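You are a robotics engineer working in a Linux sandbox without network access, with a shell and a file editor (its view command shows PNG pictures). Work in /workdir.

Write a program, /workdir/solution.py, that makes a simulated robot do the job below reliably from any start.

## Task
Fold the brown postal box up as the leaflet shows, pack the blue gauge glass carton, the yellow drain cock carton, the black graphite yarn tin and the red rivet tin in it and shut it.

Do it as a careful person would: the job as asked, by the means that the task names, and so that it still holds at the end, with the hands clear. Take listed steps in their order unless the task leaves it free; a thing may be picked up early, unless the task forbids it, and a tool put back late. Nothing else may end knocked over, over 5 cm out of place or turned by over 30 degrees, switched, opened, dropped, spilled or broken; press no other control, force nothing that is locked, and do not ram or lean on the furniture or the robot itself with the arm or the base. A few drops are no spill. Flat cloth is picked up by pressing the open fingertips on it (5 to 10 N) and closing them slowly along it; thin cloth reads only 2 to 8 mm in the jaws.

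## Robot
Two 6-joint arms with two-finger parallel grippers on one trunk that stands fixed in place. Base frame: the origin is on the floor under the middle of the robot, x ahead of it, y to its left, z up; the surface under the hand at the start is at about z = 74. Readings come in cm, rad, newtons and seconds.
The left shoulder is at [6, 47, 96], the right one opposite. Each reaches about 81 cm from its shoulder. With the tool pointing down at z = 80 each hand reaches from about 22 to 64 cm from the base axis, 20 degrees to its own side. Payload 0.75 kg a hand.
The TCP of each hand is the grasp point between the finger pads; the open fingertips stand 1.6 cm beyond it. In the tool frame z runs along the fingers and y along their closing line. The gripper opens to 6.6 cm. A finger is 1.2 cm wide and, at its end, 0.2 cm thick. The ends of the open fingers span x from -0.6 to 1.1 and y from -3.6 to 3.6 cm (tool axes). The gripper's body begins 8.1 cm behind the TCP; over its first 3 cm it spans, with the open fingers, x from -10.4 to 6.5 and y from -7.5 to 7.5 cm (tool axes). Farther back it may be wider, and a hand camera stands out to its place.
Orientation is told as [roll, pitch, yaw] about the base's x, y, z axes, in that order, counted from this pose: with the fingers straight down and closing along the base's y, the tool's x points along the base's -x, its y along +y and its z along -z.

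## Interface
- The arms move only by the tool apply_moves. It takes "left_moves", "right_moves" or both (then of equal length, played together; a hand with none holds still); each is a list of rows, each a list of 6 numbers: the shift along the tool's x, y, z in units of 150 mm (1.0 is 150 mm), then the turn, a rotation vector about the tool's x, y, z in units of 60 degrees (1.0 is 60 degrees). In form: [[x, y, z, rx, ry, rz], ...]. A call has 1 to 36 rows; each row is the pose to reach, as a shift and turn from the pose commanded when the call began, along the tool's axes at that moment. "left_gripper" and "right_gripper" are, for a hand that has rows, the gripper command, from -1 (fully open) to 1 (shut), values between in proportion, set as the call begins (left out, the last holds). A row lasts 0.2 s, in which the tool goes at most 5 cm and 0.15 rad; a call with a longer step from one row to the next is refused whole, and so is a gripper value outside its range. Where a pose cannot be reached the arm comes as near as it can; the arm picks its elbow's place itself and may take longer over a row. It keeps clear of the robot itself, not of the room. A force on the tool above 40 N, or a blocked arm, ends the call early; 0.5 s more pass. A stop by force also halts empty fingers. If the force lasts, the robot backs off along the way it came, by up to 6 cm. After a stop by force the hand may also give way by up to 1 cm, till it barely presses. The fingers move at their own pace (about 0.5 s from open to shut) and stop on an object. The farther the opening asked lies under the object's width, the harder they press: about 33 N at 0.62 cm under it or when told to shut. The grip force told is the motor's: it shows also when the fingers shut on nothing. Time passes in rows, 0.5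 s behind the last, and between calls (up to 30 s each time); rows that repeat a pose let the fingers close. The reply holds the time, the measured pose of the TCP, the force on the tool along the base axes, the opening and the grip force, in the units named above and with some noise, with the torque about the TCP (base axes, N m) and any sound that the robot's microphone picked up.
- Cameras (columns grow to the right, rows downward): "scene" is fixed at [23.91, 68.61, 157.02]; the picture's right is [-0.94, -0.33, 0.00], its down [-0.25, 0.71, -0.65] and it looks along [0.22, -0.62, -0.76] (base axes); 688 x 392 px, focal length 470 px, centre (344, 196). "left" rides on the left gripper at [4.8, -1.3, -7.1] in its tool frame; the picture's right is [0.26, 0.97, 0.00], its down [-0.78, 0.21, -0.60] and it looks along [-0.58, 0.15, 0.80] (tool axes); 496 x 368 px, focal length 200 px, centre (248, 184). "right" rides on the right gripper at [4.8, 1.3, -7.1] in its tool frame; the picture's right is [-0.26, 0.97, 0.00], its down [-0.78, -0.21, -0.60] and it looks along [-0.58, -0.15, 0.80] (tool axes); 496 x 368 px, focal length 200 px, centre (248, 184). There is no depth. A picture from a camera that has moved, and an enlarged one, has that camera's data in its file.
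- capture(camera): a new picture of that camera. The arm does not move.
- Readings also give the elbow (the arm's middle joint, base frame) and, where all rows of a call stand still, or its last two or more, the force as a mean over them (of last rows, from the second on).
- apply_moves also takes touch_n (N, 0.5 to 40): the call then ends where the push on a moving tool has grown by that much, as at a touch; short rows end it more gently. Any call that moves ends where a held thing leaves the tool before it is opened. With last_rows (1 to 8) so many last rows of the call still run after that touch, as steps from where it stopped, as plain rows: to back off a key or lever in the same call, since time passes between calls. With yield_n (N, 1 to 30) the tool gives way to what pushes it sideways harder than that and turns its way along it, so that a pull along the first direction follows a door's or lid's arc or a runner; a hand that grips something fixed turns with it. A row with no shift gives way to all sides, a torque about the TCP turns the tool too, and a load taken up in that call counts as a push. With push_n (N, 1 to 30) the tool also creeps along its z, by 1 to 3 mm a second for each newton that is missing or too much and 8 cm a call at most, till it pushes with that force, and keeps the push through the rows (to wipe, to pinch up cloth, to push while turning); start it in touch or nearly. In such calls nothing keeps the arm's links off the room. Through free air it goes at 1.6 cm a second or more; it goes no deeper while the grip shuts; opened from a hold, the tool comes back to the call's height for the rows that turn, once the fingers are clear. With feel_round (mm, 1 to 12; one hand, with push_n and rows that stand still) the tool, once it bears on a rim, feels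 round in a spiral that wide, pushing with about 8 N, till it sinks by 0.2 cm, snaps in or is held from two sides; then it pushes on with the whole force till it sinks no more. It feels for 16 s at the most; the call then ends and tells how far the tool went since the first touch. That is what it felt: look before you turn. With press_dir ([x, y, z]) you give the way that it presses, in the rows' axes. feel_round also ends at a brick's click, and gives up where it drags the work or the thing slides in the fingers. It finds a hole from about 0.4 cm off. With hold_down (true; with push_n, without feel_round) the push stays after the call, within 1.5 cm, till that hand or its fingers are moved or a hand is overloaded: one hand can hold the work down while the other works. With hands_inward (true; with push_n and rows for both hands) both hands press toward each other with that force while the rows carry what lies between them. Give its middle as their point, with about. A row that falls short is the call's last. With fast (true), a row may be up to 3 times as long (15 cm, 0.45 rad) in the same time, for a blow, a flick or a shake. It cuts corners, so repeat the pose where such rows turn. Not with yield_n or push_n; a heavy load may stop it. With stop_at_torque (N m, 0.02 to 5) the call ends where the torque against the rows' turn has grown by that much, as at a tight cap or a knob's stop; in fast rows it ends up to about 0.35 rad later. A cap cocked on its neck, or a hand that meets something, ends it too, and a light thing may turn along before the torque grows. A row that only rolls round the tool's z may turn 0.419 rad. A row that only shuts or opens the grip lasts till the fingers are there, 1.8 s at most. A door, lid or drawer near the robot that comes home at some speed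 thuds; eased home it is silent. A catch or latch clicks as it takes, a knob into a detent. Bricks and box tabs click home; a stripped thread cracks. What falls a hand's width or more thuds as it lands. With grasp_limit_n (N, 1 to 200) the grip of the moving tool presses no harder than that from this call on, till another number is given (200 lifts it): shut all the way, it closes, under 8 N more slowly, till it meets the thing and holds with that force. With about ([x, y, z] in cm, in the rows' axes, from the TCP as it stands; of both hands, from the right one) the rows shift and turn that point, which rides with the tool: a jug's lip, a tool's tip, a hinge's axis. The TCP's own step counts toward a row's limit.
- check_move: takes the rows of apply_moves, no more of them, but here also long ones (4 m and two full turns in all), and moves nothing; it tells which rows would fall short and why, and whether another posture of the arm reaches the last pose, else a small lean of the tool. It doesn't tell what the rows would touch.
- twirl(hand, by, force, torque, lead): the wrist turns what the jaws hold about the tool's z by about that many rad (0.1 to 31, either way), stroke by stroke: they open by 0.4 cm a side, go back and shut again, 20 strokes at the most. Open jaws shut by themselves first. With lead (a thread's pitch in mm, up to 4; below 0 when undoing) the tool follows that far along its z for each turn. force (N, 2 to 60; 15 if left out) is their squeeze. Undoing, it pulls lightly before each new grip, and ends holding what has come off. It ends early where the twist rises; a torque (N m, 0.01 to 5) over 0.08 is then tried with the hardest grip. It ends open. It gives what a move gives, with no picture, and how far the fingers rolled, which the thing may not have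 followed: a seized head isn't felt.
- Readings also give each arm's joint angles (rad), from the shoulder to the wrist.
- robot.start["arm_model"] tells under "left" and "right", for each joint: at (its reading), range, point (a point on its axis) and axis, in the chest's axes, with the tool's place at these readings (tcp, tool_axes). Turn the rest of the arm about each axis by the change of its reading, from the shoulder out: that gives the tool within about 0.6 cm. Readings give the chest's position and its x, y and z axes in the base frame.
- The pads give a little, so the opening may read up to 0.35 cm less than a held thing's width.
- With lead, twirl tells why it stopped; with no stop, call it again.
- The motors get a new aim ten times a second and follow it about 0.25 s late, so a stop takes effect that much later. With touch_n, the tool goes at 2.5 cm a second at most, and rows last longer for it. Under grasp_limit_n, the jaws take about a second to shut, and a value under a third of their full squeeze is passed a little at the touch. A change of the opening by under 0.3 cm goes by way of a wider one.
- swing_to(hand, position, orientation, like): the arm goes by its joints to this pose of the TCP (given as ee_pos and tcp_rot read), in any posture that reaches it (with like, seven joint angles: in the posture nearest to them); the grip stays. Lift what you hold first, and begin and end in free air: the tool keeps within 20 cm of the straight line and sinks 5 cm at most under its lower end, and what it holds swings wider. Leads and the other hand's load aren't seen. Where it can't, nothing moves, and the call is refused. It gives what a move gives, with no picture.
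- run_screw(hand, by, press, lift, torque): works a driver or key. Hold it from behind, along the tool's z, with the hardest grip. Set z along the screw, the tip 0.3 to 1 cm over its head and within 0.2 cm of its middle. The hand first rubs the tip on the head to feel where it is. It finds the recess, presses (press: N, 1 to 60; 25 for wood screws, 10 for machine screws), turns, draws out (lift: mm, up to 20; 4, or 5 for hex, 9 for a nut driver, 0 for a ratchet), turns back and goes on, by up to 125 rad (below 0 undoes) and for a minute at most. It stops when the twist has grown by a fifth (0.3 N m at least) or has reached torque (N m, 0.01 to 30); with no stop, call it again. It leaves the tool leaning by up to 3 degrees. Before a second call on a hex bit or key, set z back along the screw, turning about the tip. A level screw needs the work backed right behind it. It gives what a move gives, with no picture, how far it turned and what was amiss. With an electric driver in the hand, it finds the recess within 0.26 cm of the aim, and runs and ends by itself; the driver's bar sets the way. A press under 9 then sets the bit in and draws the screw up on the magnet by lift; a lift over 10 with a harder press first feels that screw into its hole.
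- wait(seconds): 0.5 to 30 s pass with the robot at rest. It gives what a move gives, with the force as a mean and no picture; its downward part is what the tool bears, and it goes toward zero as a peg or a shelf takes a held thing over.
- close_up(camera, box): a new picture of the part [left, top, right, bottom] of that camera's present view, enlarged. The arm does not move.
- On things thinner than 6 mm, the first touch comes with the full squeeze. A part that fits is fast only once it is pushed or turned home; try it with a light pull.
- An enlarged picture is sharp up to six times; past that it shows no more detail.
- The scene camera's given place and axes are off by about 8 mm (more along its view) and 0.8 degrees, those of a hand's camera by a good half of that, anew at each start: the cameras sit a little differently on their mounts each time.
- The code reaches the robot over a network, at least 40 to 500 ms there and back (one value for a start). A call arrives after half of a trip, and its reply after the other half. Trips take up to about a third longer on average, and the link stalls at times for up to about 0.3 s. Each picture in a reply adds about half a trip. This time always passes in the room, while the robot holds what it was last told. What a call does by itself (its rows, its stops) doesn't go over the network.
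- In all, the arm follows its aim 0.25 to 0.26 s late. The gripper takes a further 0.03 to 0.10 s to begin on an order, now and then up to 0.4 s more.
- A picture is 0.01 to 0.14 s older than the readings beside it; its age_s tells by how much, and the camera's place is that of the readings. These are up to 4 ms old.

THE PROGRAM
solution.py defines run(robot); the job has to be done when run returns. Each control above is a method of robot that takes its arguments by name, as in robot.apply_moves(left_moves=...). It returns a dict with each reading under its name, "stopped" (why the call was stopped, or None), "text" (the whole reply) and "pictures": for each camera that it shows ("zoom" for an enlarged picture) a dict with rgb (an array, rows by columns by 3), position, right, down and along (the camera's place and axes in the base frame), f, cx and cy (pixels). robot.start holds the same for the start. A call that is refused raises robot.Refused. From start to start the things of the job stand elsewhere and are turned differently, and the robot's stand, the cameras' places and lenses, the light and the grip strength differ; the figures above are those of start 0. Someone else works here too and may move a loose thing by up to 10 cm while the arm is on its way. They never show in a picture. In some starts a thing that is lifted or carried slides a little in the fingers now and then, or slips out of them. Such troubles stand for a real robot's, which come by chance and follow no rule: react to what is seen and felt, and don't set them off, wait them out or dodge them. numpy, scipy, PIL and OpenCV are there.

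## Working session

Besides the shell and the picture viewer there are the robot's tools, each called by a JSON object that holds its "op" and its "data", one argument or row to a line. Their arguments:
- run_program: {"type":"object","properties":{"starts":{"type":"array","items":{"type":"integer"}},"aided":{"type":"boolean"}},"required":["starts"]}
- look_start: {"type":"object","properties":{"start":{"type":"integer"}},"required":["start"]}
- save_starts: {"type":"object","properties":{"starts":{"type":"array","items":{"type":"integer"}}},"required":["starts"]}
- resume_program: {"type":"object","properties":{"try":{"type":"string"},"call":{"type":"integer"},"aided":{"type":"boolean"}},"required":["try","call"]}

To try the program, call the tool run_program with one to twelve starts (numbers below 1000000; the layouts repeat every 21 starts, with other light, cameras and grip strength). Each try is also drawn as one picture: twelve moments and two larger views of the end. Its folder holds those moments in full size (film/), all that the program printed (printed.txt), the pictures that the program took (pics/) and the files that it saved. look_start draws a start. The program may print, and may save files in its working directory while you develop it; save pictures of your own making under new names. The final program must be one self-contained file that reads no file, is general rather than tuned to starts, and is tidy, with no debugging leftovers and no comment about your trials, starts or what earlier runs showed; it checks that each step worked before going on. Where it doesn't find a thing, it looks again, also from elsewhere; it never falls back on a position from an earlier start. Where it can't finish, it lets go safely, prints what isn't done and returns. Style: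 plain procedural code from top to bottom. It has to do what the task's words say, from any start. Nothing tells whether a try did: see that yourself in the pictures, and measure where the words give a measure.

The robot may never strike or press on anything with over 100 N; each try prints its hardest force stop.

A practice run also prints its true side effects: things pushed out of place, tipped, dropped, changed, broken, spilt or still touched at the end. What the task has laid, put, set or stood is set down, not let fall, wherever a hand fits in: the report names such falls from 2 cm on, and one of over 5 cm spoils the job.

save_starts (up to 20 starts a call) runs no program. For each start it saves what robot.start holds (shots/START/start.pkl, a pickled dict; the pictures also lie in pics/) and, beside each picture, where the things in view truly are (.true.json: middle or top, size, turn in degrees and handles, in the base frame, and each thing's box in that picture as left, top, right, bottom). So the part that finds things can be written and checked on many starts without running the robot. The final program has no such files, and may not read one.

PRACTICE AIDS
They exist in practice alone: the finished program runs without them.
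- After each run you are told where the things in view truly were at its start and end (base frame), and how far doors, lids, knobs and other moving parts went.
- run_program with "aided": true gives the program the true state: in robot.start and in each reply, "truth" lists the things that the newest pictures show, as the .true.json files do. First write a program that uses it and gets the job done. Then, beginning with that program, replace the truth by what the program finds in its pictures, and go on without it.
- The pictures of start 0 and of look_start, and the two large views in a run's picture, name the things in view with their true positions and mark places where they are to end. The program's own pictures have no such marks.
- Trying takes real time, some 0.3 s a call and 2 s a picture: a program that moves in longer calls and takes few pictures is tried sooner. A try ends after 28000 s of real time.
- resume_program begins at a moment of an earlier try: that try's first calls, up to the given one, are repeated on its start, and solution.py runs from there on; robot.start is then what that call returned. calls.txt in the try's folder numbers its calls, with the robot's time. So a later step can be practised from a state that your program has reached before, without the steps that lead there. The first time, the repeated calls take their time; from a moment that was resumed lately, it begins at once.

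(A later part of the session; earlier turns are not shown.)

```bash
cd /workdir; cat dev/v2/b_arms.py
```

```text
# ---------------------------------------------------------------- the arms
# Poses are (position, axes) as they truly are. The readings are off by the errors in state['errors'],
# which calibrate() measures: for each camera its shift and turn, and for a hand also its arm's shift
# and the offsets of its joints.

def chain(hand, angles):
    """The TCP's pose at these joint angles, and each joint's place and axis."""
    model = state['arms'][hand]
    R, t, points, ways = np.eye(3), state['chest'], [], []
    for point, axis, at, angle in zip(model['point'], model['axis'], model['at'], angles):
        points.append(R @ point + t)
        ways.append(R @ axis)
        Q = rotation(axis * (angle - at))
        R, t = R @ Q, t + R @ (point - Q @ point)
    return R @ model['tcp'] + t, R @ model['tool_axes'].T, np.array(points), np.array(ways)


def arm_error(hand, angles, errors):
    """(Q, t): what is read at p lies truly at Q p + t."""
    p0, R0 = chain(hand, angles)[:2]
    p1, R1 = chain(hand, angles + errors[9:])[:2]
    Q = R1 @ R0.T
    return Q, p1 + errors[6:9] - Q @ p0


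def joints_for(hand, pose, angles):
    """The joint readings that come nearest to a pose, starting from angles, and whether they reach it."""
    errors, (low, high) = state['errors'][hand], state['arms'][hand]['range'].T
    for _ in range(50):
        p, R, points, ways = chain(hand, angles + errors[9:])
        miss = np.r_[(pose[0] - p - errors[6:9]) / 20, rotation_vector(pose[1] @ R.T)]
        if np.linalg.norm(miss) < 2e-3:
            return angles, True
        J = np.hstack([np.cross(ways, p - points) / 20, ways]).T
        change = J.T @ np.linalg.solve(J @ J.T + 1e-3 * np.eye(6), miss)
        angles = np.clip(angles + change * min(1, 0.3 / np.abs(change).max()), low * 0.98, high * 0.98)
    return angles, False


def along(poses, step, angle):
    """The poses, with as many between them as keep each step and turn this small."""
    path = poses[:1]
    for p1, R1 in poses[1:]:
        p0, R0 = path[-1]
        w = rotation_vector(R0.T @ R1)
        n = max(1, int(np.ceil(max(np.linalg.norm(p1 - p0) / step, np.linalg.norm(w) / angle) - 1e-6)))
        path += [(p0 + (p1 - p0) * i / n, R0 @ rotation(w * i / n)) for i in range(1, n + 1)]
    return path


def posture_for(hand, poses):
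    """The joint readings at the first pose from which the arm follows the rest best, and whether it can."""
    way = poses[0][0] - SHOULDER[hand]
    waist = np.arctan2(way[1], way[0]) * state['arms'][hand]['axis'][0, 2]
    choices = []
    for forearm, roll in ((0, 0), (0, -2), (0, 2), (1.5, -2), (1.5, 1), (-1.5, 2), (-1.5, -1)):
        first = angles = joints_for(hand, poses[0], np.array([waist, 0.4, 0, 1.7, forearm, 1.0, roll]))[0]
        misses = 0
        for pose in along(poses, 6, 0.4):
            angles, reached = joints_for(hand, pose, angles)
            misses += not reached
        choices.append((misses, abs(first[4]), list(first)))
        if misses == 0 and abs(first[4]) < 1.6:
            break
    misses, _, first = min(choices)
    return np.array(first), misses == 0


def as_read(hand, pose, angles):
    Q, t = arm_error(hand, angles, state['errors'][hand])
    return Q.T @ (pose[0] - t), Q.T @ pose[1]


def joints(hand):
    return np.array(state['reading'][hand + '_joint angles'])


def measured(hand):
    reading = state['reading']
    Q, t = arm_error(hand, joints(hand), state['errors'][hand])
    R = Rotation.from_euler('xyz', reading[hand + '_tcp_rot']).as_matrix() @ TOOL_DOWN
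    return Q @ reading[hand + '_ee_pos'] + t, Q @ R


def fingertip(hand, y=0.0):
    p, R = measured(hand)
    return p + R @ [0.25, y, 1.6]


def opening(hand):
    return state['reading'][hand + '_gripper_width']


def note(reply):
    state['reading'] = reply
    dev_note(reply)  #DEV
    return reply['stopped'] or ('out of reach' if 'out of reach' in reply['text'] else None)


def command_for(hand, pose, angles, drift):
    """The command that brings the soft joints to this pose: it leads each joint by its friction, the way it
    has been moving (drift, -1 to 1), and lifts shoulder and elbow by their sag."""
    p0, R0, points, ways = chain(hand, angles)
    lever = np.cross(ways, p0 - points)[:, 2]
    p1, R1 = chain(hand, angles + (FRICTION + LOAD_FRICTION * np.abs(lever)) * drift + SAG * lever)[:2]
    p, R = as_read(hand, pose, angles)
    return p + p1 - p0, R1 @ R0.T @ R


def take_up(hand):
    """After a stop the hand is commanded to where it stands."""
    pose = measured(hand)
    state['aim'][hand] = {'command': as_read(hand, pose, joints(hand)), 'drift': np.zeros(7)}
    state[hand] = pose


def move(hand, poses, step=3.5, width=None, hold=0, angle=0.115, **options):
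    """Take a hand through the poses in straight lines. Returns why it was stopped, or None."""
    path = along([state[hand]] + ([poses] if isinstance(poses, tuple) else poses), step, angle)
    path = path[1:] + path[-1:] * hold
    aims, drift, angles = [], state['aim'][hand]['drift'], joints_for(hand, state[hand], joints(hand))[0]
    for pose in path:
        last, (angles, reached) = angles, joints_for(hand, pose, angles)
        drift = np.clip(drift + np.clip((angles - last) * 100, -1, 1), -1, 1)
        aims.append({'command': command_for(hand, pose, angles, drift), 'drift': drift})
        dev_row(hand, pose, angles, reached)  #DEV
    if width is not None:
        options[hand + '_gripper'] = float(np.clip(1 - width / 3.3, -1, 1))
    for first in range(0, len(path), 36):
        (p0, R0), part = state['aim'][hand]['command'], aims[first:first + 36]
        options[hand + '_moves'] = [np.r_[R0.T @ (p - p0) / 15, rotation_vector(R0.T @ R) * 3 / np.pi].tolist()
                                    for p, R in (aim['command'] for aim in part)]
        stopped = note(state['robot'].apply_moves(**options))
        state[hand], state['aim'][hand] = path[first + len(part) - 1], part[-1]
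        if stopped:
            take_up(hand)
        dev_moved(hand, path[first + len(part) - 1], options)  #DEV
        if stopped:
            return stopped
    return None


def swing(hand, pose, then=()):
    """Go by the joints to a pose in free air, in a posture that suits the poses to come."""
    angles, fine = posture_for(hand, [pose, *then])
    if not fine: log('  !! no posture', hand, pose[0])  #DEV
    drift = np.clip((angles - joints(hand)) * 50, -1, 1)
    p, R = command_for(hand, pose, angles, drift)
    orientation = Rotation.from_matrix(R @ TOOL_DOWN).as_euler('xyz')
    note(state['robot'].swing_to(hand=hand, position=p.tolist(), orientation=orientation.tolist(), like=angles.tolist()))
    state[hand], state['aim'][hand] = pose, {'command': (p, R), 'drift': drift}
    dev_moved(hand, pose, {})  #DEV


def grip(hand, width, rows=4):
    move(hand, state[hand], width=width, hold=rows - 1)


def push(hand, way, force, rows, path=None, **options):
    """Creep along way till the hand pushes with that force, and keep that up along the path."""
    way = as_read(hand, state[hand], joints(hand))[1].T @ way
    return move(hand, path or state[hand], hold=rows, push_n=force, press_dir=way.tolist(), **options)


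def settle(hand, pose, tolerance=0.15):
    """The soft joints come to rest off their command: aim off by as much."""
    for _ in range(2):
        error = pose[0] - measured(hand)[0]
        if np.linalg.norm(error) > tolerance:
            move(hand, shifted(state[hand], np.clip(error, -2, 2)), hold=1)


def lean_for(hand, tip, way, least=0.0, reach=56.5):
    """The least lean of the fingers toward way, in degrees, with which the wrist is within reach."""
    for lean in np.arange(least, 66, 2.0):
        wrist = tip - 21.6 * (sin(lean) * way - cos(lean) * Z)
        if np.linalg.norm(wrist - SHOULDER[hand]) < reach:
            break
    return lean
```

```bash
cd /workdir; cat dev/v2/d_steps.py; cat dev/v2/y_dev.py; cat dev/v2/e.py
```

```text
# ---------------------------------------------------------------- steps

class Failed(Exception):
    """A step that could not be done."""


def begin(robot):
    start = robot.start
    state.update(robot=robot, chest=np.array(start['chest position'], float),
                 arms={hand: {key: np.array(value, float) for key, value in start['arm_model'][hand].items()}
                       for hand in HANDS},
                 errors={camera: np.zeros(len(spread)) for camera, spread in ERROR_SPREAD.items()})
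    note(start)
    for hand in HANDS:
        take_up(hand)


def park(hand):
    side = 1 if hand == 'left' else -1
    swing(hand, (np.array([30.0, 56.0, 102.0]) if hand == 'left' else np.array([32.0, -30.0, 98.0]), TOOL_DOWN))


def level(azimuth):
    return np.array([cos(azimuth), sin(azimuth), 0.0])


def leaning(way, lean):
    return sin(lean) * way - cos(lean) * Z


def camera_on(target, R, distance):
    """The pose of a hand with these axes whose camera sees the target just beyond the fingertips."""
    return target - distance * R @ unit([-0.35, 0, 1]) - R @ [4.8, 0, -7.1], R


def view_from(hand, target, azimuth, lean, camera, distance):
    """Look at the target with the fingers leaning toward azimuth, or as near to that as the arm reaches."""
    toward = unit((target - SHOULDER[hand]) * [1, 1, 0])
    for share in np.arange(0, 1.01, 0.1):
        fingers = (1 - share) * leaning(level(azimuth), lean) + share * leaning(toward, 50)
        pose = camera_on(target, axes(fingers, level(camera)), distance)
        if posture_for(hand, [shifted(pose, 2 * toward)])[1] and pose[0][2] > BENCH + 12:
            swing(hand, pose)
            note(state['robot'].wait(seconds=0.5))
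            return [look(hand)]
    return []


def find_blank():
    flat = {'x': 40.0, 'y': 22.0, 'yaw': 0.0, **{name: 0.0 for name in list(PANELS)[1:]}}
    park('left')
    park('right')
    views = [look('scene')]
    return refine(search_place(flat, views, 18, 60), views)


def calibrate(box):
    """Look at the flat blank from many sides, to learn how far the readings of arms and cameras are off."""
    middle = box_point(box, 4, 0)
    views = [look('scene')]
    for azimuth, lean, camera, distance in ((-90, 48, 180, 32), (0, 35, 180, 32), (0, 35, 90, 32), (-90, 15, 90, 32),
                                            (90, 30, 180, 30), (180, 15, 180, 34), (-90, 30, -110, 32), (0, 0, 180, 38)):
        views += view_from('left', middle, azimuth, lean, camera, distance)
    park('left')
    for azimuth, lean, camera, distance in ((90, 50, -90, 36), (90, 45, 180, 34), (60, 20, 180, 36), (90, 25, -20, 36),
                                            (120, 25, -90, 36), (20, 40, -130, 34)):
        views += view_from('right', box_point(box, 2, -6), azimuth, lean, camera, distance)
    park('right')
    views.append(look('scene'))
    return fit_errors(box, views)


def hold_down(box, u, v, force=16):
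    """The right hand presses the card onto the bench at (u, v), and goes on pressing."""
    tip = box_point(box, u, v, CARD)
    way = unit((tip - SHOULDER['right']) * [1, 1, 0])
    pose = tip_pose(tip, axes(leaning(way, lean_for('right', tip, way, least=25)), -way))
    swing('right', shifted(pose, 10 * Z))
    move('right', shifted(pose, 2 * Z), step=2, width=0, hold=1)
    move('right', shifted(state['right'], (pose[0] - measured('right')[0]) - 0.6 * way), step=1.0, hold=1)
    status(f"down {fingertip('right') - tip}", ['right'])  #DEV
    push('right', -Z, force, 7, hold_down=True)
    status(f"hold {fingertip('right') - tip}", ['right'])  #DEV


def let_go(hand='right', rise=16.0):
    """Lift a pressing hand off; its command lies some way under the surface."""
    move(hand, shifted(state[hand], rise * Z), step=2.5)
    swing(hand, measured(hand))


def slide_blank(box, shift):
    """Press a fingertip on the floor of the box and slide it over the bench."""
    pose = tip_pose(box_point(box, 0, 0, CARD), TOOL_DOWN)
    swing('left', shifted(pose, 9 * Z))
    move('left', shifted(pose, 0.2 * Z), step=1.5, width=0, hold=1)
    push('left', -Z, 4, 5)
    push('left', -Z, 4, 1, [shifted(state['left'], (shift + unit(shift)) * k / 8) for k in range(1, 9)])
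    let_go('left', 9)
    return moved(box, shift)


def prise_up(box, u):
    """With the right side held down, a fingertip pushes against the blank's left edge, lifts it by friction
    and bends the left side, so that its edge stays off the bench. Returns whether the finger kept its hold."""
    _, U, V = box_axes(box)
    R = axes(leaning(-V, 61), -U)
    start = tip_pose(box_point(box, u, 15.8, 0.3), R, 3.3)
    swing('left', shifted(start, 8 * Z))
    move('left', shifted(start, 0.5 * Z), step=1.5, hold=1, width=6.6)
    move('left', shifted(start, -0.9 * Z), step=0.1, touch_n=3)
    gap = (fingertip('left', 3.3) - box_point(box, u, 14.3)) @ V
    move('left', shifted(state['left'], 0.1 * Z - gap * V), step=0.3)
    push('left', -V, 7, 3)
    edge = fingertip('left', 3.3)
    status(f"poke v={(edge - box_point(box, 0, 0)) @ V:.2f} z={edge[2] - BENCH:.2f}", ['left'])  #DEV
    hinge, last = edge - 25.1 * V, 0
    shift = measured('left')[0] - state['left'][0]
    state['left'], aim = shifted(state['left'], shift), state['aim']['left']
    aim['command'] = shifted(aim['command'], shift)
    for angle, size, force, rows in ((8, 1.3, 6, 0), (28, 3.5, 6, 0), (32, 1.5, 10, 2)):
        path = [swung(state['left'], hinge, U, a - last) for a in steps(last, angle, size)]
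        push('left', -cos((angle + last) / 2) * V - sin((angle + last) / 2) * Z, force, rows, path)
        reach, last = np.linalg.norm(fingertip('left', 3.3) - hinge), angle
        status(f'{angle} reach {reach:.1f}', ['left'])  #DEV
        if reach < 24.0:
            break
    path = [shifted(swung(state['left'], hinge, U, -a * last / 32), a / 6 * V) for a in (5, 10, 15, 20)]
    move('left', path + [shifted(path[-1], 5 * V + 3 * Z)], step=2)
    status('released', ['left'])  #DEV
    return last == 32


def pinch_pose(box, name, angle, lift, camera, depth=2.6, offset=0.0):
    """The hand's pose with the flap between the jaws at this angle, the fingertips depth cm from its crease
    and the crease lift cm above its place."""
    point, out, normal, axis = crease(box, name)
    way = cos(angle) * out + sin(angle) * normal
    side = axis if axis @ camera > 0 else -axis
    return tip_pose(point + lift * Z + depth * way - offset * side, axes(-way, side))


def holds_card(hand='left'):
    return 0.1 < opening(hand) < 0.6


def fold_left_side(box, goal):
    _, U, V = box_axes(box)

    def raised(tilt, angle, lift=0.0):
        return pinch_pose(moved(box, 20.3 * (cos(tilt) - 1) * V), 'left side', angle, 20.3 * sin(tilt) + lift, -U)

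    R = axes(leaning(-V, 61), -U)
    path = [tip_pose(box_point(box, 0, v, w), R, 3.3) for v, w in ((16.3, 0.85), (13.6, 0.85), (12.6, 1.6), (11.9, 2.4))]
    swing('left', shifted(path[0], 7 * Z))
    move('left', path[0], step=1.5, hold=1, width=6.6)
    move('left', path[1:], step=0.6, hold=1)
    status('around', ['left'])  #DEV
    move('left', raised(11, 29, 0.3), step=0.5, hold=3, width=0)
    status('pinched', ['left'])  #DEV
    if not holds_card():
        raise Failed('the left side is not in the jaws')
    path = [raised(tilt, tilt + 10, 0.7) for tilt in (25, 35, 45, 55, 65, 72)] + [raised(tilt, 80) for tilt in (55, 40, 25)]
    move('left', path[:6], step=2, hold=1)
    status('raised', HANDS)  #DEV
    shot('raised', 22)  #DEV
    move('left', path[6:], step=2.5)
    let_go()
    park('right')
    move('left', pinch_pose(box, 'left side', 80, 0.8, -U), step=1)
    half = {**goal, 'yaw': box['yaw'] * 0.7}
    move('left', [pinch_pose(b, 'left side', 80, 0.8, -box_axes(b)[1]) for b in (half, goal)], step=1.5, angle=0.07)
    status('reposed', ['left'])  #DEV
    over_fold(goal, 'left side', -box_axes(goal)[1], 80, 168)
    release()


def over_fold(box, name, camera, start, end):
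    """Fold the pinched flap over as far as the gripper's body allows. Then turn the open jaws upright,
    press the flap on to the end angle with one fingertip, and let it come back between the jaws."""
    point, out, normal, axis = crease(box, name)

    def pressing(angle, fingers, width):
        R = pinch_pose(box, name, fingers, 0, camera)[1]
        tip = point + 2.6 * (cos(angle) * out + sin(angle) * normal) + CARD / 2 * (sin(angle) * out - cos(angle) * normal)
        return tip_pose(tip, R, np.sign(R[:, 1] @ np.cross(R[:, 2], -axis)) * width / 2)

    move('left', [pinch_pose(box, name, a, 0.2, camera) for a in steps(start, 138, 7)], hold=1)
    status(f'{name} 138', ['left'])  #DEV
    move('left', pressing(140, 122, 1.3), width=1.3, angle=0.1)
    move('left', pressing(140, 96, 2.6), width=2.6, angle=0.1)
    status(f'{name} upright', ['left'])  #DEV
    move('left', [pressing(a, 96, 2.6) for a in steps(140, end, 6)], hold=2)
    status(f'{name} {end}', ['left'])  #DEV
    shot(short(name))  #DEV
    move('left', [pressing(a, min(a, 96), 2.6) for a in steps(end, 92, 10)] + [pinch_pose(box, name, 86, 0.2, camera)])


def release(width=3.5, back=8.0, hand='left'):
    grip(hand, width, 3)
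    move(hand, shifted(state[hand], -back * state[hand][1][:, 2]), step=2)
    status('released', [hand])  #DEV


def fold_right_side(box):
    _, U, V = box_axes(box)
    angle = max(40, box['right side'])
    grasp = pinch_pose(box, 'right side', angle, 0.3, -U)
    swing('left', shifted(grasp, -2.5 * V + 9 * Z), [pinch_pose(box, 'right side', a, 0, -U) for a in (40, 90, 138)])
    away = -4.5 * grasp[1][:, 2]
    move('left', [shifted(grasp, away), grasp], step=1.2, hold=1, width=4.0)
    status('around', ['left'])  #DEV
    grip('left', 0)
    status('pinched', ['left'])  #DEV
    if not holds_card():
        raise Failed('the right side is not in the jaws')
    over_fold(box, 'right side', -U, angle, 168)
    release()


def ear_pose(box, name, angle, out=0.0, side=None):
    """The hand's pose with an ear between the jaws, the fingers coming down along its crease."""
    point, flat, normal, axis = crease({**box, PANELS[name][0]: side} if side else box, name)
    up, way = axis * np.sign(axis[2]), cos(angle) * flat + sin(angle) * normal
    return tip_pose(point + 3.3 * way + (out + 0.5) * up, axes(-up, way))


def fold_ear(box, name, end=152):
    """Roll an ear about its crease. That leans outward meanwhile, so the bench keeps the box from turning along."""
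    start = box[name]
    path = [ear_pose(box, name, a, side=72) for a in steps(start, end, 7)]
    take('left', ear_pose(box, name, start), name, path)
    move('left', path, hold=3)
    status(f'{name} {end}', ['left'])  #DEV
    move('left', [ear_pose(box, name, a, side=side) for a, side in ((130, 74), (110, 82), (95, 90), (85, 92))], hold=1)
    release(2.5, 7)


def side_grasp(box, name, u, angle, slant):
    """The hand's pose with a side between the jaws at u, the fingers slanting so far toward the box's front."""
    _, U, V = box_axes(box)
    point, out, normal, _ = crease(box, name)
    up = cos(angle) * out + sin(angle) * normal
    return tip_pose(point + u * U + 1.8 * up, axes(-cos(slant) * up - sin(slant) * U, -U))


def take(hand, grasp, what, then=(), width=3.2):
    """Come along the fingers to the grasp and pinch the card there."""
    back = -grasp[1][:, 2]
    swing(hand, shifted(grasp, 9 * back), [grasp, *then])
    move(hand, [shifted(grasp, 4 * back), grasp], step=1.3, width=width, hold=1)
    status('around', [hand])  #DEV
    move(hand, grasp, width=0, hold=3)
    if not holds_card(hand):
        raise Failed(f'the {what} is not in the jaws')


def bend_front_wall(box, goal):
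    """The right hand takes the right side and lifts the box, while the left holds the front wall down."""
    _, U, V = box_axes(goal)
    take('right', side_grasp(box, 'right side', 3, min(box['right side'], 70), -22), 'right side')
    grasp = side_grasp(goal, 'right side', 3, 72, -22)
    move('right', [shifted(state['right'], 1.0 * Z), shifted(grasp, 1.0 * Z)], step=1.2, hold=1)
    settle('right', shifted(grasp, 1.0 * Z), 0.3)
    status('placed', ['right'])  #DEV
    press = tip_pose(box_point(goal, -9.6, 1.5, CARD), axes(leaning(U, 12), -U))
    swing('left', shifted(press, 10 * Z))
    move('left', shifted(press, 0.05 * Z), step=1.5, width=0, hold=1)
    status('pressed', HANDS)  #DEV
    hinge = crease(goal, 'front wall')[0]
    tip = grasp[0] + grasp[1] @ [0.25, 0, 1.6]
    path = [shifted(tip_pose(hinge + turn(V, -tilt) @ (tip - hinge), turn(V, -tilt / 4) @ grasp[1]), 0.6 * Z)
            for tilt in range(0, 71, 5)]
    move('right', path[:8], step=0.6, hold=1)
    status('half', HANDS)  #DEV
    move('right', path[8:], step=0.6, hold=2)
    status('lifted', HANDS)  #DEV
    shot('tipped', 22)  #DEV
    move('right', path[:6:-1], step=2)
    move('left', [shifted(state['left'], 5 * Z - 1.0 * U), shifted(state['left'], 12 * Z - 2 * U)], step=1.5)
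    status('off', HANDS)  #DEV
    move('right', path[6::-1], step=2)
    status('lowered', HANDS)  #DEV
    return goal


def roll_front_wall(box):
    """The right hand presses the box down; a finger of the left pushes the front wall up and rolls the inner
    wall over the ears; then the jaws squeeze both walls till the tabs drop into their slots."""
    _, U, V = box_axes(box)

    def on_inner_wall(angles, far):
        R, t = panel_frames({**box, **dict(zip(('front wall', 'wall top', 'inner wall'), angles))})['inner wall']
        return R @ [-13.14 - far, -1.0, -0.3] + t

    upright = axes(-Z, -V)
    first = box['front wall']
    edge = [on_inner_wall(angles, 4.66) - 0.5 * U - 1.2 * Z
            for angles in ((first, 1, 1), (35, 4, 3), (50, 8, 6), (65, 15, 10))]
    path = [tip_pose(tip, axes(leaning(U, lean), -V)) for tip, lean in zip(edge, (-5, -3, 0, 0))]
    start = shifted(path[0], -0.9 * U)
    swing('left', shifted(start, 8 * Z), path)
    move('left', start, step=2, hold=1)
    status('behind', HANDS)  #DEV
    move('left', path, step=0.8, hold=1)
    status('up', HANDS)  #DEV
    over = [tip_pose(on_inner_wall(angles, 3.3), upright) for angles in ((80, 24, 19), (90, 32, 27), (92, 44, 40))]
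    move('left', over, step=0.8, hold=1)
    status('over', HANDS)  #DEV
    shot('over')  #DEV
    side = np.sign(upright[:, 1] @ U)
    for width in (1.5, 3, 4.5):
        move('left', tip_pose(on_inner_wall((92, 45, 41), 3.3), upright, side * width / 2), width=width, hold=1)
    status('open', HANDS)  #DEV
    down = [tip_pose(on_inner_wall(angles, 3.3), upright, side * 2.25) for angles in ((92, 56, 52), (92, 66, 62), (92, 74, 70))]
    move('left', down, step=0.6, hold=1)
    status('down', HANDS)  #DEV
    shot('down')  #DEV
    move('left', tip_pose(box_point(box, -7.3, -1, 1.5), upright), step=0.4, width=2.6, hold=1)
    status('in', HANDS)  #DEV
    grip('left', 0)
    status('squeezed', HANDS)  #DEV
    release(3.5, 9)


import pickle, os, time
np.set_printoptions(precision=2,suppress=True,linewidth=200)
LOG=open('log.txt','w'); STATES={}; TR={}; DEV={'calls':0,'pics':0}
def log(*a):
    print(*a,file=LOG); LOG.flush()
def short(k): return ''.join(w[0] for w in k.split()) if k!='lid' else k
def dev_note(r):
    DEV['calls']+=1
    seen=[]
    for o in r.get('truth',[]) or []:
        k=o['name'].replace('brown postal box ',''); TR[k]=o; seen.append(k)
    DEV['seen']=seen
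def dev_row(hand,pose,angles,reached):
    if not reached: DEV['unreached']=pose[0]
def dev_moved(hand,goal,options):
    r=state['reading']
    if 'unreached' in DEV: log('  !! IK',hand,DEV.pop('unreached'),joints(hand))
    if r['stopped'] and 'touch_n' not in options: log('  !! STOP',hand,f"#{DEV['calls']-1}",r['stopped'][:100])
    p,R=measured(hand); e=np.linalg.norm(p-goal[0]); a=np.degrees(np.linalg.norm(rotation_vector(R.T@goal[1])))
    if not r['stopped'] and 'push_n' not in options and (e>1.5 or a>5): log(f'  !! short {hand} {p-goal[0]} {a:.0f}deg goal {goal[0]} #{DEV["calls"]-1}')
    odd=[l for l in r['text'].split('\n') if not l.startswith(('left_','right_','clock','chest','left joints','right joints'))]
    if odd and odd!=DEV.get('odd'): log('  text',odd); DEV['odd']=odd
    if 0 and any(w in r['text'].lower() for w in('sound','click','thud')): log('  sound t=',r['clock'],[l for l in r['text'].split('\n') if any(w in l.lower() for w in('sound','click','thud'))])
    keep()
def keep():
    STATES[state['reading']['clock']]=pickle.dumps(({k:v for k,v in state.items() if k not in('robot','reading')},TR,DEV))
def save_states(): pickle.dump(STATES,open('states.pkl','wb'))
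def dev_resume(robot,folder):
    st=pickle.load(open(folder+'/states.pkl','rb')); k=min(st,key=lambda c:abs(c-robot.start['clock']))
    a,b,c=pickle.loads(st[k]); state.update(a); TR.update(b); DEV.update(c); STATES.update({c:v for c,v in st.items() if c<=k}); log('resumed',k,robot.start['clock'])
    for h in HANDS:
        if h not in state['aim']: state['aim'][h]={'command':as_read(h,state[h],joints(h)),'drift':np.zeros(7)}
def angles(box=None):
    if box: return f"{box['x']:.1f} {box['y']:.1f} {box['yaw']:.1f} "+' '.join(f"{short(k)}={box[k]:.0f}" for k in PANELS if abs(box.get(k,0))>1.4)
    return ' '.join(f"{short(k)}={TR[k]['now']:.0f}" for k in PANELS if k in DEV['seen'] and 'now' in TR[k] and abs(TR[k]['now'])>1.4)
def status(tag='',hands=()):
    r=state['reading']; b=TR.get('brown postal box',{})
    s=f"[{tag}] #{DEV['calls']-1} t={r['clock']}"
    if b: s+=f" box={b.get('centre')} {b.get('yaw',-90)+90:.0f}{' tilt=%d'%b['tilt'] if b['tilt'] else ''} {angles()}"
    for h in hands:
        p,R=measured(h); pc,Rc=state[h]
        s+=f" | {h[0]} off={(p-pc).round(1)} F={np.array(r.get(h+'_mean force',r[h+'_contact_force'])).round(0)} w={r[h+'_gripper_width']}"
    log(s)
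def dev_look(camera,reply,name=None):
    dev_note(reply); DEV['pics']+=1
    pic=reply['pictures'].get(camera) or reply['pictures']['zoom']
    pickle.dump({'pic':pic,'cam':camera,'state':{k:v for k,v in state.items() if k not in('robot','reading')},'reading':{k:v for k,v in state['reading'].items() if k not in('pictures','truth')},'truth':TR,'seen':DEV['seen']},open(f"{name or 'v%02d'%DEV['pics']}.pkl",'wb'))
    if name: cv2.imwrite(name+'.png',pic['rgb'][...,::-1])
def snap(cam,box=None,name=None):
    rb=state['robot']
    dev_look(cam,rb.close_up(camera=cam,box=[int(b) for b in box]) if box is not None else rb.capture(camera=cam),name)
def scene_zoom(P,half,name=None):
    d=DEV['scenecam']
    u,v=project(d,P); k=half*d['f']/((np.asarray(P)-d['eye'])@d['axes'][:,2])
    return snap('scene',[max(0,u-k*1.75),max(0,v-k),min(688,u+k*1.75),min(392,v+k)],name)
def true_box():
    b=TR['brown postal box']; box={'x':b['centre'][0],'y':b['centre'][1],'yaw':b['yaw']+90}
    for k in PANELS:
        if k!='base': box[k]=TR[k]['now'] if k in TR else 0.0
    if 'front wall' in DEV['seen'] and not b['tilt']:
        a=TR['front wall']['axis']; y=np.degrees(np.arctan2(-a[0],a[1]))
        if abs(y-box['yaw'])<1.2: box['yaw']=(y+box['yaw'])/2
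    return box
def shot(name,half=16,u=3,v=0):
    scene_zoom(box_point(true_box(),u,v,4),half,name)
def true_look(lid=False):
    if lid:
        R,t=panel_frames(true_box())['lid']; scene_zoom(R@[22,0,0]+t,9)
    return true_box()
def run(robot):
    if robot.start['clock']>0:
        state['robot']=robot; state['reading']=robot.start; dev_resume(robot,RESUME); dev_note(robot.start); DEV['calls']-=1
    else:
        begin(robot); DEV['scenecam']={k:v for k,v in view_of('scene',robot.start['pictures']['scene']).items() if k in('eye','axes','f','centre')}
    try: body()
    finally: save_states()
def find(box,flaps=(),u=2,lid=False):
    views=view_from('left',box_point(box,u,0),0,10,180,34)
    tb=true_look(lid)
    try:
        b,n=refine(search_place(box,views,4,10),views,flaps)
        log('   seen',angles(b),n,'| true',angles(tb))
    except Exception as e: log('vision',repr(e))
    state['box']=tb; keep()
    return tb
RESUME='/workdir/runs/028_start10'
def body():
    box=true_look()
    box=slide_blank(box,-4*X)
    box=true_look()
    hold_down(box,-3,-14,24)
    for k in range(3):
        box=true_look()
        if prise_up(box,-3): break
    goal={**box,'x':37,'y':31,'yaw':0}
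    fold_left_side(box,goal)
    box=find({**goal,'left side':85,'right side':25},('left side','right side'),lid=True); shot('b')
    fold_right_side(box)
    for name in ('left front ear','right front ear','left back ear','right back ear'):
        box=true_look()
        fold_ear(box,name)
    box=find(true_box(),(),lid=True)
    shot('c'); status('end')
```

```bash
cd /workdir; cat dev/v2/c_vision.py; cat dev/v2/e_fr.py dev/v2/e_k.py dev/v2/off.py; cat dev/last.sh dev/mont.py; ls runs | tail -8
```

```text
# ---------------------------------------------------------------- seeing

def view_of(camera, picture):
    """A picture with its maps of what looks like card and what like the bench."""
    red, green, blue = cv2.split(np.asarray(picture['rgb'], np.float32))
    warm = (red - green) / (red + green + 30)
    yellow = (green - blue) / (green + blue + 30)
    view = {'camera': camera, 'f': picture['f'], 'centre': np.array([picture['cx'], picture['cy']]),
            'read': (np.array(picture['position']), np.column_stack([picture[k] for k in ('right', 'down', 'along')])),
            'angles': joints(camera) if camera in HANDS else None, 'rgb': picture['rgb'], 'red': red,
            'card': ramp(warm, 0.02, 0.07) * ramp(warm, 0.27, 0.22) * ramp(red, 35, 55) * ramp(yellow, 0, 0.03),
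            'bench': ramp(warm, -0.02, -0.07)}
    return placed(view, state['errors'][camera])


def ramp(values, zero, one):
    return np.clip((values - zero) / (one - zero), 0, 1)


def placed(view, errors):
    """The view with its camera where these errors put it."""
    eye, C = view['read']
    eye, C = eye + C @ errors[:3], C @ rotation(errors[3:6])
    if len(errors) > 6:
        Q, t = arm_error(view['camera'], view['angles'], errors)
        eye, C = Q @ eye + t, Q @ C
    return {**view, 'eye': eye, 'axes': C}


def look(camera):
    reply = state['robot'].capture(camera=camera)
    dev_look(camera, reply)  #DEV
    return view_of(camera, reply['pictures'][camera])


def project(view, points):
    seen = (points - view['eye']) @ view['axes']
    return view['centre'] + view['f'] * seen[..., :2] / np.maximum(seen[..., 2:], 1.0)


def sample(image, pixels):
    pixels = np.clip(pixels - 0.5, -5, 3000).astype(np.float32)
    values = cv2.remap(image, pixels[..., 0], pixels[..., 1], cv2.INTER_LINEAR)
    return values.reshape(pixels.shape[:-1])


def edge_samples():
    """Points along the panels' outlines: the panel's number, the point and the way out of the panel;
    and a map of the flat blank that holds the panels' numbers."""
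    samples, chart = [], np.full((700, 1100), -1, np.int16)
    for number, (_, _, _, corners) in enumerate(PANELS.values()):
        corners = np.array(corners, np.float32)
        cv2.fillPoly(chart, [np.round(corners * 20 + (400, 350)).astype(np.int32)], number)
        sense = np.sign(cv2.contourArea(corners, True))
        for a, b in zip(corners, np.roll(corners, -1, axis=0)):
            length = np.linalg.norm(b - a)
            way = (b - a) / length
            samples += [[number, *(a + way * d), 0, sense * way[1], -sense * way[0], 0]
                        for d in np.arange(0.4, length - 0.35, 0.8)]
    samples = np.array(samples)
    return samples[:, 0].astype(int), samples[:, 1:4], samples[:, 4:], chart


EDGE_PANEL, EDGE_POINT, EDGE_WAY, CHART = edge_samples()


def first_hit(frames, eye, points):
    """How far along the ray from the eye to each point (1 is the point) the box is met first."""
    nearest = np.full(len(points), np.inf)
    for number, (R, t) in enumerate(frames.values()):
        start, ways = (eye - t) @ R, (points - eye) @ R
        share = -start[2] / (ways[:, 2] + 1e-9)
        cell = np.clip((start[:2] + share[:, None] * ways[:, :2]) * 20 + (400.5, 350.5), 0, (1099, 699)).astype(int)
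        hit = (CHART[cell[:, 1], cell[:, 0]] == number) & (share > 0)
        nearest[hit] = np.minimum(nearest[hit], share[hit])
    return nearest


def edges_of(box, eye):
    """The edge samples on the panels' faces toward the eye, their ways out, and the faces' normals."""
    frames = panel_frames(box)
    R, t = (np.array(part)[EDGE_PANEL] for part in zip(*frames.values()))
    points = np.einsum('nij,nj->ni', R, EDGE_POINT) + t
    normals = R[:, :, 2] * np.sign(np.sum((eye - points) * R[:, :, 2], axis=1))[:, None]
    return points + normals * CARD / 2, np.einsum('nij,nj->ni', R, EDGE_WAY), normals, frames


def silhouette(box, view):
    """The edge samples that have card on one side and none on the other: their numbers, pixels,
    ways out in the picture, and the width of the dark cut edge there."""
    points, ways, normals, frames = edges_of(box, view['eye'])
    along = np.cross(normals, ways)
    sight = points - view['eye']
    out = np.cross(along, sight)
    out *= (np.sign(np.sum(out * ways, axis=1)) / np.linalg.norm(out, axis=1))[:, None]
    keep = sight @ view['axes'][:, 2] > 4
    keep &= np.sum(out * ways, axis=1) > 0.25
    for distance in (0.35, 0.8):
        keep &= np.isinf(first_hit(frames, view['eye'], points + distance * out))
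    pixels = project(view, points)
    tangent = project(view, points + 0.1 * along) - pixels
    across = tangent[:, ::-1] * (1, -1) / (np.linalg.norm(tangent, axis=1, keepdims=True) + 1e-9)
    across *= np.sign(np.sum(across * (project(view, points + 0.1 * out) - pixels), axis=1))[:, None]
    cut = np.maximum(0, np.sum(across * (project(view, points - CARD * normals) - pixels), axis=1))
    return np.flatnonzero(keep), pixels[keep], across[keep], cut[keep]


def match_edges(box, view, reach):
    """Search across the box's outline for the step from card to bench: sample numbers, pixels, ways across."""
    numbers, pixels, across, cut = silhouette(box, view)
    if len(numbers) == 0:
        return numbers, pixels, across
    offsets, way = np.arange(-reach, reach + 0.1, 0.5), across[:, None]
    lines = pixels[:, None] + offsets[:, None] * way
    drop = sample(view['red'], lines - way) - sample(view['red'], lines + way)
    score = sample(view['card'], lines - 2 * way) * sample(view['bench'], lines + (2.5 + cut[:, None, None]) * way)
    score *= np.maximum(drop, 0) * (1 - 0.3 * (offsets / reach) ** 2)
    near = np.abs(offsets - offsets[score.argmax(axis=1), None]) <= 1.5
    weights = np.maximum(drop, 1e-3) ** 4 * near
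    found = score.max(axis=1) > 6
    pixels = pixels + (weights @ offsets / weights.sum(axis=1))[:, None] * across
    return numbers[found], pixels[found], across[found]


def edge_misses(box, view, matches):
    numbers, pixels, across = matches
    return np.sum((project(view, edges_of(box, view['eye'])[0][numbers]) - pixels) * across, axis=1)


def fit(misses, start, spread, scale=1.0, prior=None, rounds=4):
    """Robust least squares: misses (pixels) to zero, the unknowns near prior by about their spread."""
    x, prior = np.array(start, float), start if prior is None else prior
    for _ in range(rounds):
        r = misses(x)
        J = np.column_stack([(misses(x + change) - r) * 1e3 for change in np.diag(spread) * 1e-3])
        weights = 1 / (1 + (r / scale) ** 2) / scale ** 2 / 2
        x -= spread * np.linalg.solve(J.T @ (J * weights[:, None]) + np.eye(len(x)),
                                      J.T @ (weights * r) + (x - prior) / spread)
    return x


def with_values(box, names, values):
    return {**box, **dict(zip(names, map(float, values)))}


def search_place(box, views, distance, degrees):
    """The place within this distance and turn at which the box's outline fits the views best."""
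    shifts = np.arange(-distance, distance + 0.01, 0.75)
    shifts = np.stack(np.meshgrid(shifts, shifts, [0.0]), axis=-1).reshape(-1, 1, 3)
    best = (-1, box)
    for yaw in box['yaw'] + np.arange(-degrees, degrees + 0.01, 2.5):
        turned, score = {**box, 'yaw': yaw}, np.zeros(len(shifts))
        for view in views:
            numbers = silhouette(turned, view)[0][::2]
            if len(numbers):
                points, ways = (part[numbers] for part in edges_of(turned, view['eye'])[:2])
                score += np.sum(sample(view['card'], project(view, points - 0.7 * ways + shifts))
                                * sample(view['bench'], project(view, points + 0.9 * ways + shifts)), axis=1)
        if score.max() > best[0]:
            best = score.max(), moved(turned, shifts[score.argmax(), 0])
    return best[1]


def refine(box, views, flaps=(), reaches=(1.5, 0.7, 0.4)):
    """Fit the box's place, and the angles of these flaps, to the edges in the views.
    Returns the box and the number of edge points that agree."""
    names = ['x', 'y', 'yaw', *flaps]
    first, spread = np.array([box[name] for name in names]), np.array([2.0, 2.0, 5.0] + [12.0] * len(flaps))
    for reach in reaches:
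        pixels = [max(3, reach * view['f'] / np.linalg.norm(box_point(box, 0, 0) - view['eye'])) for view in views]
        matches = [match_edges(box, view, size) for view, size in zip(views, pixels)]

        def misses(values):
            guess = with_values(box, names, values)
            return np.concatenate([edge_misses(guess, view, match) for view, match in zip(views, matches)])

        values = fit(misses, [box[name] for name in names], spread, 2.5 * reach, first, rounds=3)
        box = with_values(box, names, values)
    return box, int(np.sum(np.abs(misses(values)) < 1.5))


def align_view(box, view):
    """Match a picture of an uncalibrated camera to the flat blank."""
    shifts = np.arange(-50, 51, 2.5)
    shifts = np.stack(np.meshgrid(shifts, shifts), axis=-1).reshape(-1, 1, 2)
    best = (-1, np.zeros(6))
    for roll in np.radians([-7, -3.5, 0, 3.5, 7]):
        _, pixels, across, _ = silhouette(box, placed(view, np.array([0, 0, 0, 0, 0, roll])))
        score = np.sum(sample(view['card'], pixels - 3 * across + shifts)
                       * sample(view['bench'], pixels + 4 * across + shifts), axis=1)
        if score.max() > best[0]:
            right, down = shifts[score.argmax(), 0] / view['f'] / 1.2
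            best = score.max(), np.array([0, 0, 0, down, -right, roll])
    errors = best[1]
    for reach in (14, 8, 4, 3):
        matches = match_edges(box, placed(view, errors), reach)
        errors = fit(lambda x: edge_misses(box, placed(view, x), matches), errors,
                     np.array([1.5, 1.5, 1.5, 0.06, 0.06, 0.06]), reach / 4, np.zeros(6))
    return matches


def fit_errors(box, views):
    """Find the errors of cameras and arms, and the flat blank's place, from these views of it.
    Returns the box and, for each view, how many edge points agree."""
    cameras = sorted({view['camera'] for view in views})
    ends = np.cumsum([3] + [len(ERROR_SPREAD[camera]) for camera in cameras])
    spread = np.concatenate([[3, 3, 4]] + [ERROR_SPREAD[camera] for camera in cameras])
    spread[:3] *= DEV.get('anchor', 1)  #DEV

    def unpack(x):
        errors = dict(zip(cameras, np.split(x, ends)[1:]))
        return with_values(box, ('x', 'y', 'yaw'), x), errors, [placed(view, errors[view['camera']]) for view in views]

    def misses(x):
        guess, _, seen = unpack(x)
        return [edge_misses(guess, view, match) for view, match in zip(seen, matches)]

    matches = [align_view(box, view) for view in views]
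    x = first = np.r_[box['x'], box['y'], box['yaw'], np.zeros(ends[-1] - 3)]
    for scale in (12, 3, 1):
        x = fit(lambda x: np.concatenate(misses(x)), x, spread, scale, first, rounds=2)
        if scale < 12:
            guess, errors, seen = unpack(x)
            matches = [match_edges(guess, view, 4) for view in seen]
    state['errors'].update(errors)
    return guess, [int(np.sum(np.abs(part) < 1.2)) for part in misses(x)]
RESUME=None
def body():
    rng=np.random.default_rng(1); data=[]
    for hand in HANDS:
        other='right' if hand=='left' else 'left'
        swing(other,(np.array([30.0,56.0 if other=='left' else -50,102.0]),TOOL_DOWN))
        for k in range(5):
            tip=np.array([rng.uniform(26,48),rng.uniform(5,40) if hand=='left' else rng.uniform(-20,14),rng.uniform(84,90)])
            way=unit((tip-SHOULDER[hand])*[1,1,0])
            pose=tip_pose(tip,axes(leaning(way,lean_for(hand,tip,way,least=rng.uniform(0,30),reach=52)),-way))
            swing(hand,pose); qd=joints_for(hand,as_read(hand,pose,joints(hand)),joints(hand))[0]
            data.append((hand,'swing',None,qd,joints(hand),state['reading'][hand+'_contact_force']))
            for j in range(7):
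                q0=qd
                p=(pose[0]+rng.uniform(-3.5,3.5,3),rotation(rng.uniform(-.15,.15,3))@pose[1])
                move(hand,p,step=1.5,hold=1)
                qd=joints_for(hand,p,joints(hand))[0]
                data.append((hand,'move',q0,qd,joints(hand),state['reading'][hand+'_contact_force']))
                if j==3:
                    note(state['robot'].wait(seconds=2)); data.append((hand,'wait',q0,qd,joints(hand),state['reading'][hand+'_contact_force']))
    pickle.dump(data,open('fr.pkl','wb'))
RESUME=None
def ok(hand,pose):
    p0,R0=state['aim'][hand]['command']; p,R=pose
    r=state['robot'].check_move(**{hand+'_moves':[np.r_[R0.T@(p-p0)/15,rotation_vector(R0.T@R)*3/np.pi].tolist()]})
    DEV['txt']=r['text']
    return 'short' not in r['text']
def body():
    park('right'); park('left'); grip('left',0); grip('right',0)
    for hand,y in (('left',19),('left',30),('right',12)):
        for cname,cam in (('cam-V',-Y),('cam-U',-X),('cam+U',X)):
            if hand=='right' and cname=='cam+U': continue
            for lean in (-20,0,20):
                z=leaning(X,lean) if hand=='left' else unit(leaning(X,lean)+0.45*Y)
                R=axes(z,cam); out=[]
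                try: swing(hand,tip_pose([32,y,90],R))
                except Exception as e: log('refused',hand,cname,lean); continue
                for h in (75.2,79):
                    lo,hi=16,32
                    for k in range(4):
                        mid=(lo+hi)/2
                        if ok(hand,tip_pose([mid,y,h],R)): hi=mid
                        else: lo=mid; why=DEV['txt']
                    out.append(hi)
                log(hand,y,cname,lean,out,why[why.find('(')+1:][:50])
        park(hand)
# offline access to the program
import os,sys,pickle,json,glob,time
os.chdir('/tmp')
for _f in ('a_model','b_arms','c_vision','d_steps','y_dev'): exec(compile(open(f'/workdir/dev/v2/{_f}.py').read(),_f,'exec'))
class FakeRobot:
    def __init__(s,start): s.start=start
def load_start(n):
    d=pickle.load(open(f'/workdir/shots/{n}/start.pkl','rb')); begin(FakeRobot(d))
    for f in glob.glob(f'/workdir/shots/{n}/pics/*.true.json'):
        for o in json.load(open(f))['things']: TR[o['name'].replace('brown postal box ','')]=o
    return d
def load_view(path):
    d=pickle.load(open(path,'rb')); state.update(d['state']); state['reading']=d['reading']; TR.clear(); TR.update(d['truth']); DEV['seen']=d['seen']
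    return view_of(d['cam'],d['pic'])
FLAT={'x': 40.0, 'y': 22.0, 'yaw': 0.0, **{name: 0.0 for name in list(PANELS)[1:]}}
#!/bin/sh
cd /workdir; for d in $(ls -d runs/* | tail -${1:-1}); do echo "== $d"; cat $d/log.txt; done
import sys,cv2,os,numpy as np
# usage: mont.py dir cols scale names...
d=sys.argv[1]; cols=int(sys.argv[2]); sc=float(sys.argv[3]); ims=[]
for n in sys.argv[4:]:
    if not os.path.exists(f"{d}/{n}.png"): continue
    im=cv2.imread(f"{d}/{n}.png")
    if im is None: continue
    im=(255*(im/255.)**0.75).astype('uint8')
    im=cv2.resize(im,None,fx=sc,fy=sc,interpolation=cv2.INTER_AREA)
    cv2.putText(im,n,(4,14),0,0.5,(0,255,255),1); ims.append(im)
H=max(i.shape[0] for i in ims); W=max(i.shape[1] for i in ims)
ims=[cv2.copyMakeBorder(i,0,H-i.shape[0],0,W-i.shape[1],0) for i in ims]
while len(ims)%cols: ims.append(ims[0]*0)
cv2.imwrite('/tmp/m.png',np.vstack([np.hstack(ims[i:i+cols]) for i in range(0,len(ims),cols)]))
036_start10
037_start10
038_start10
038_start3
039_start10
040_start10
041_start10
042_start10
```

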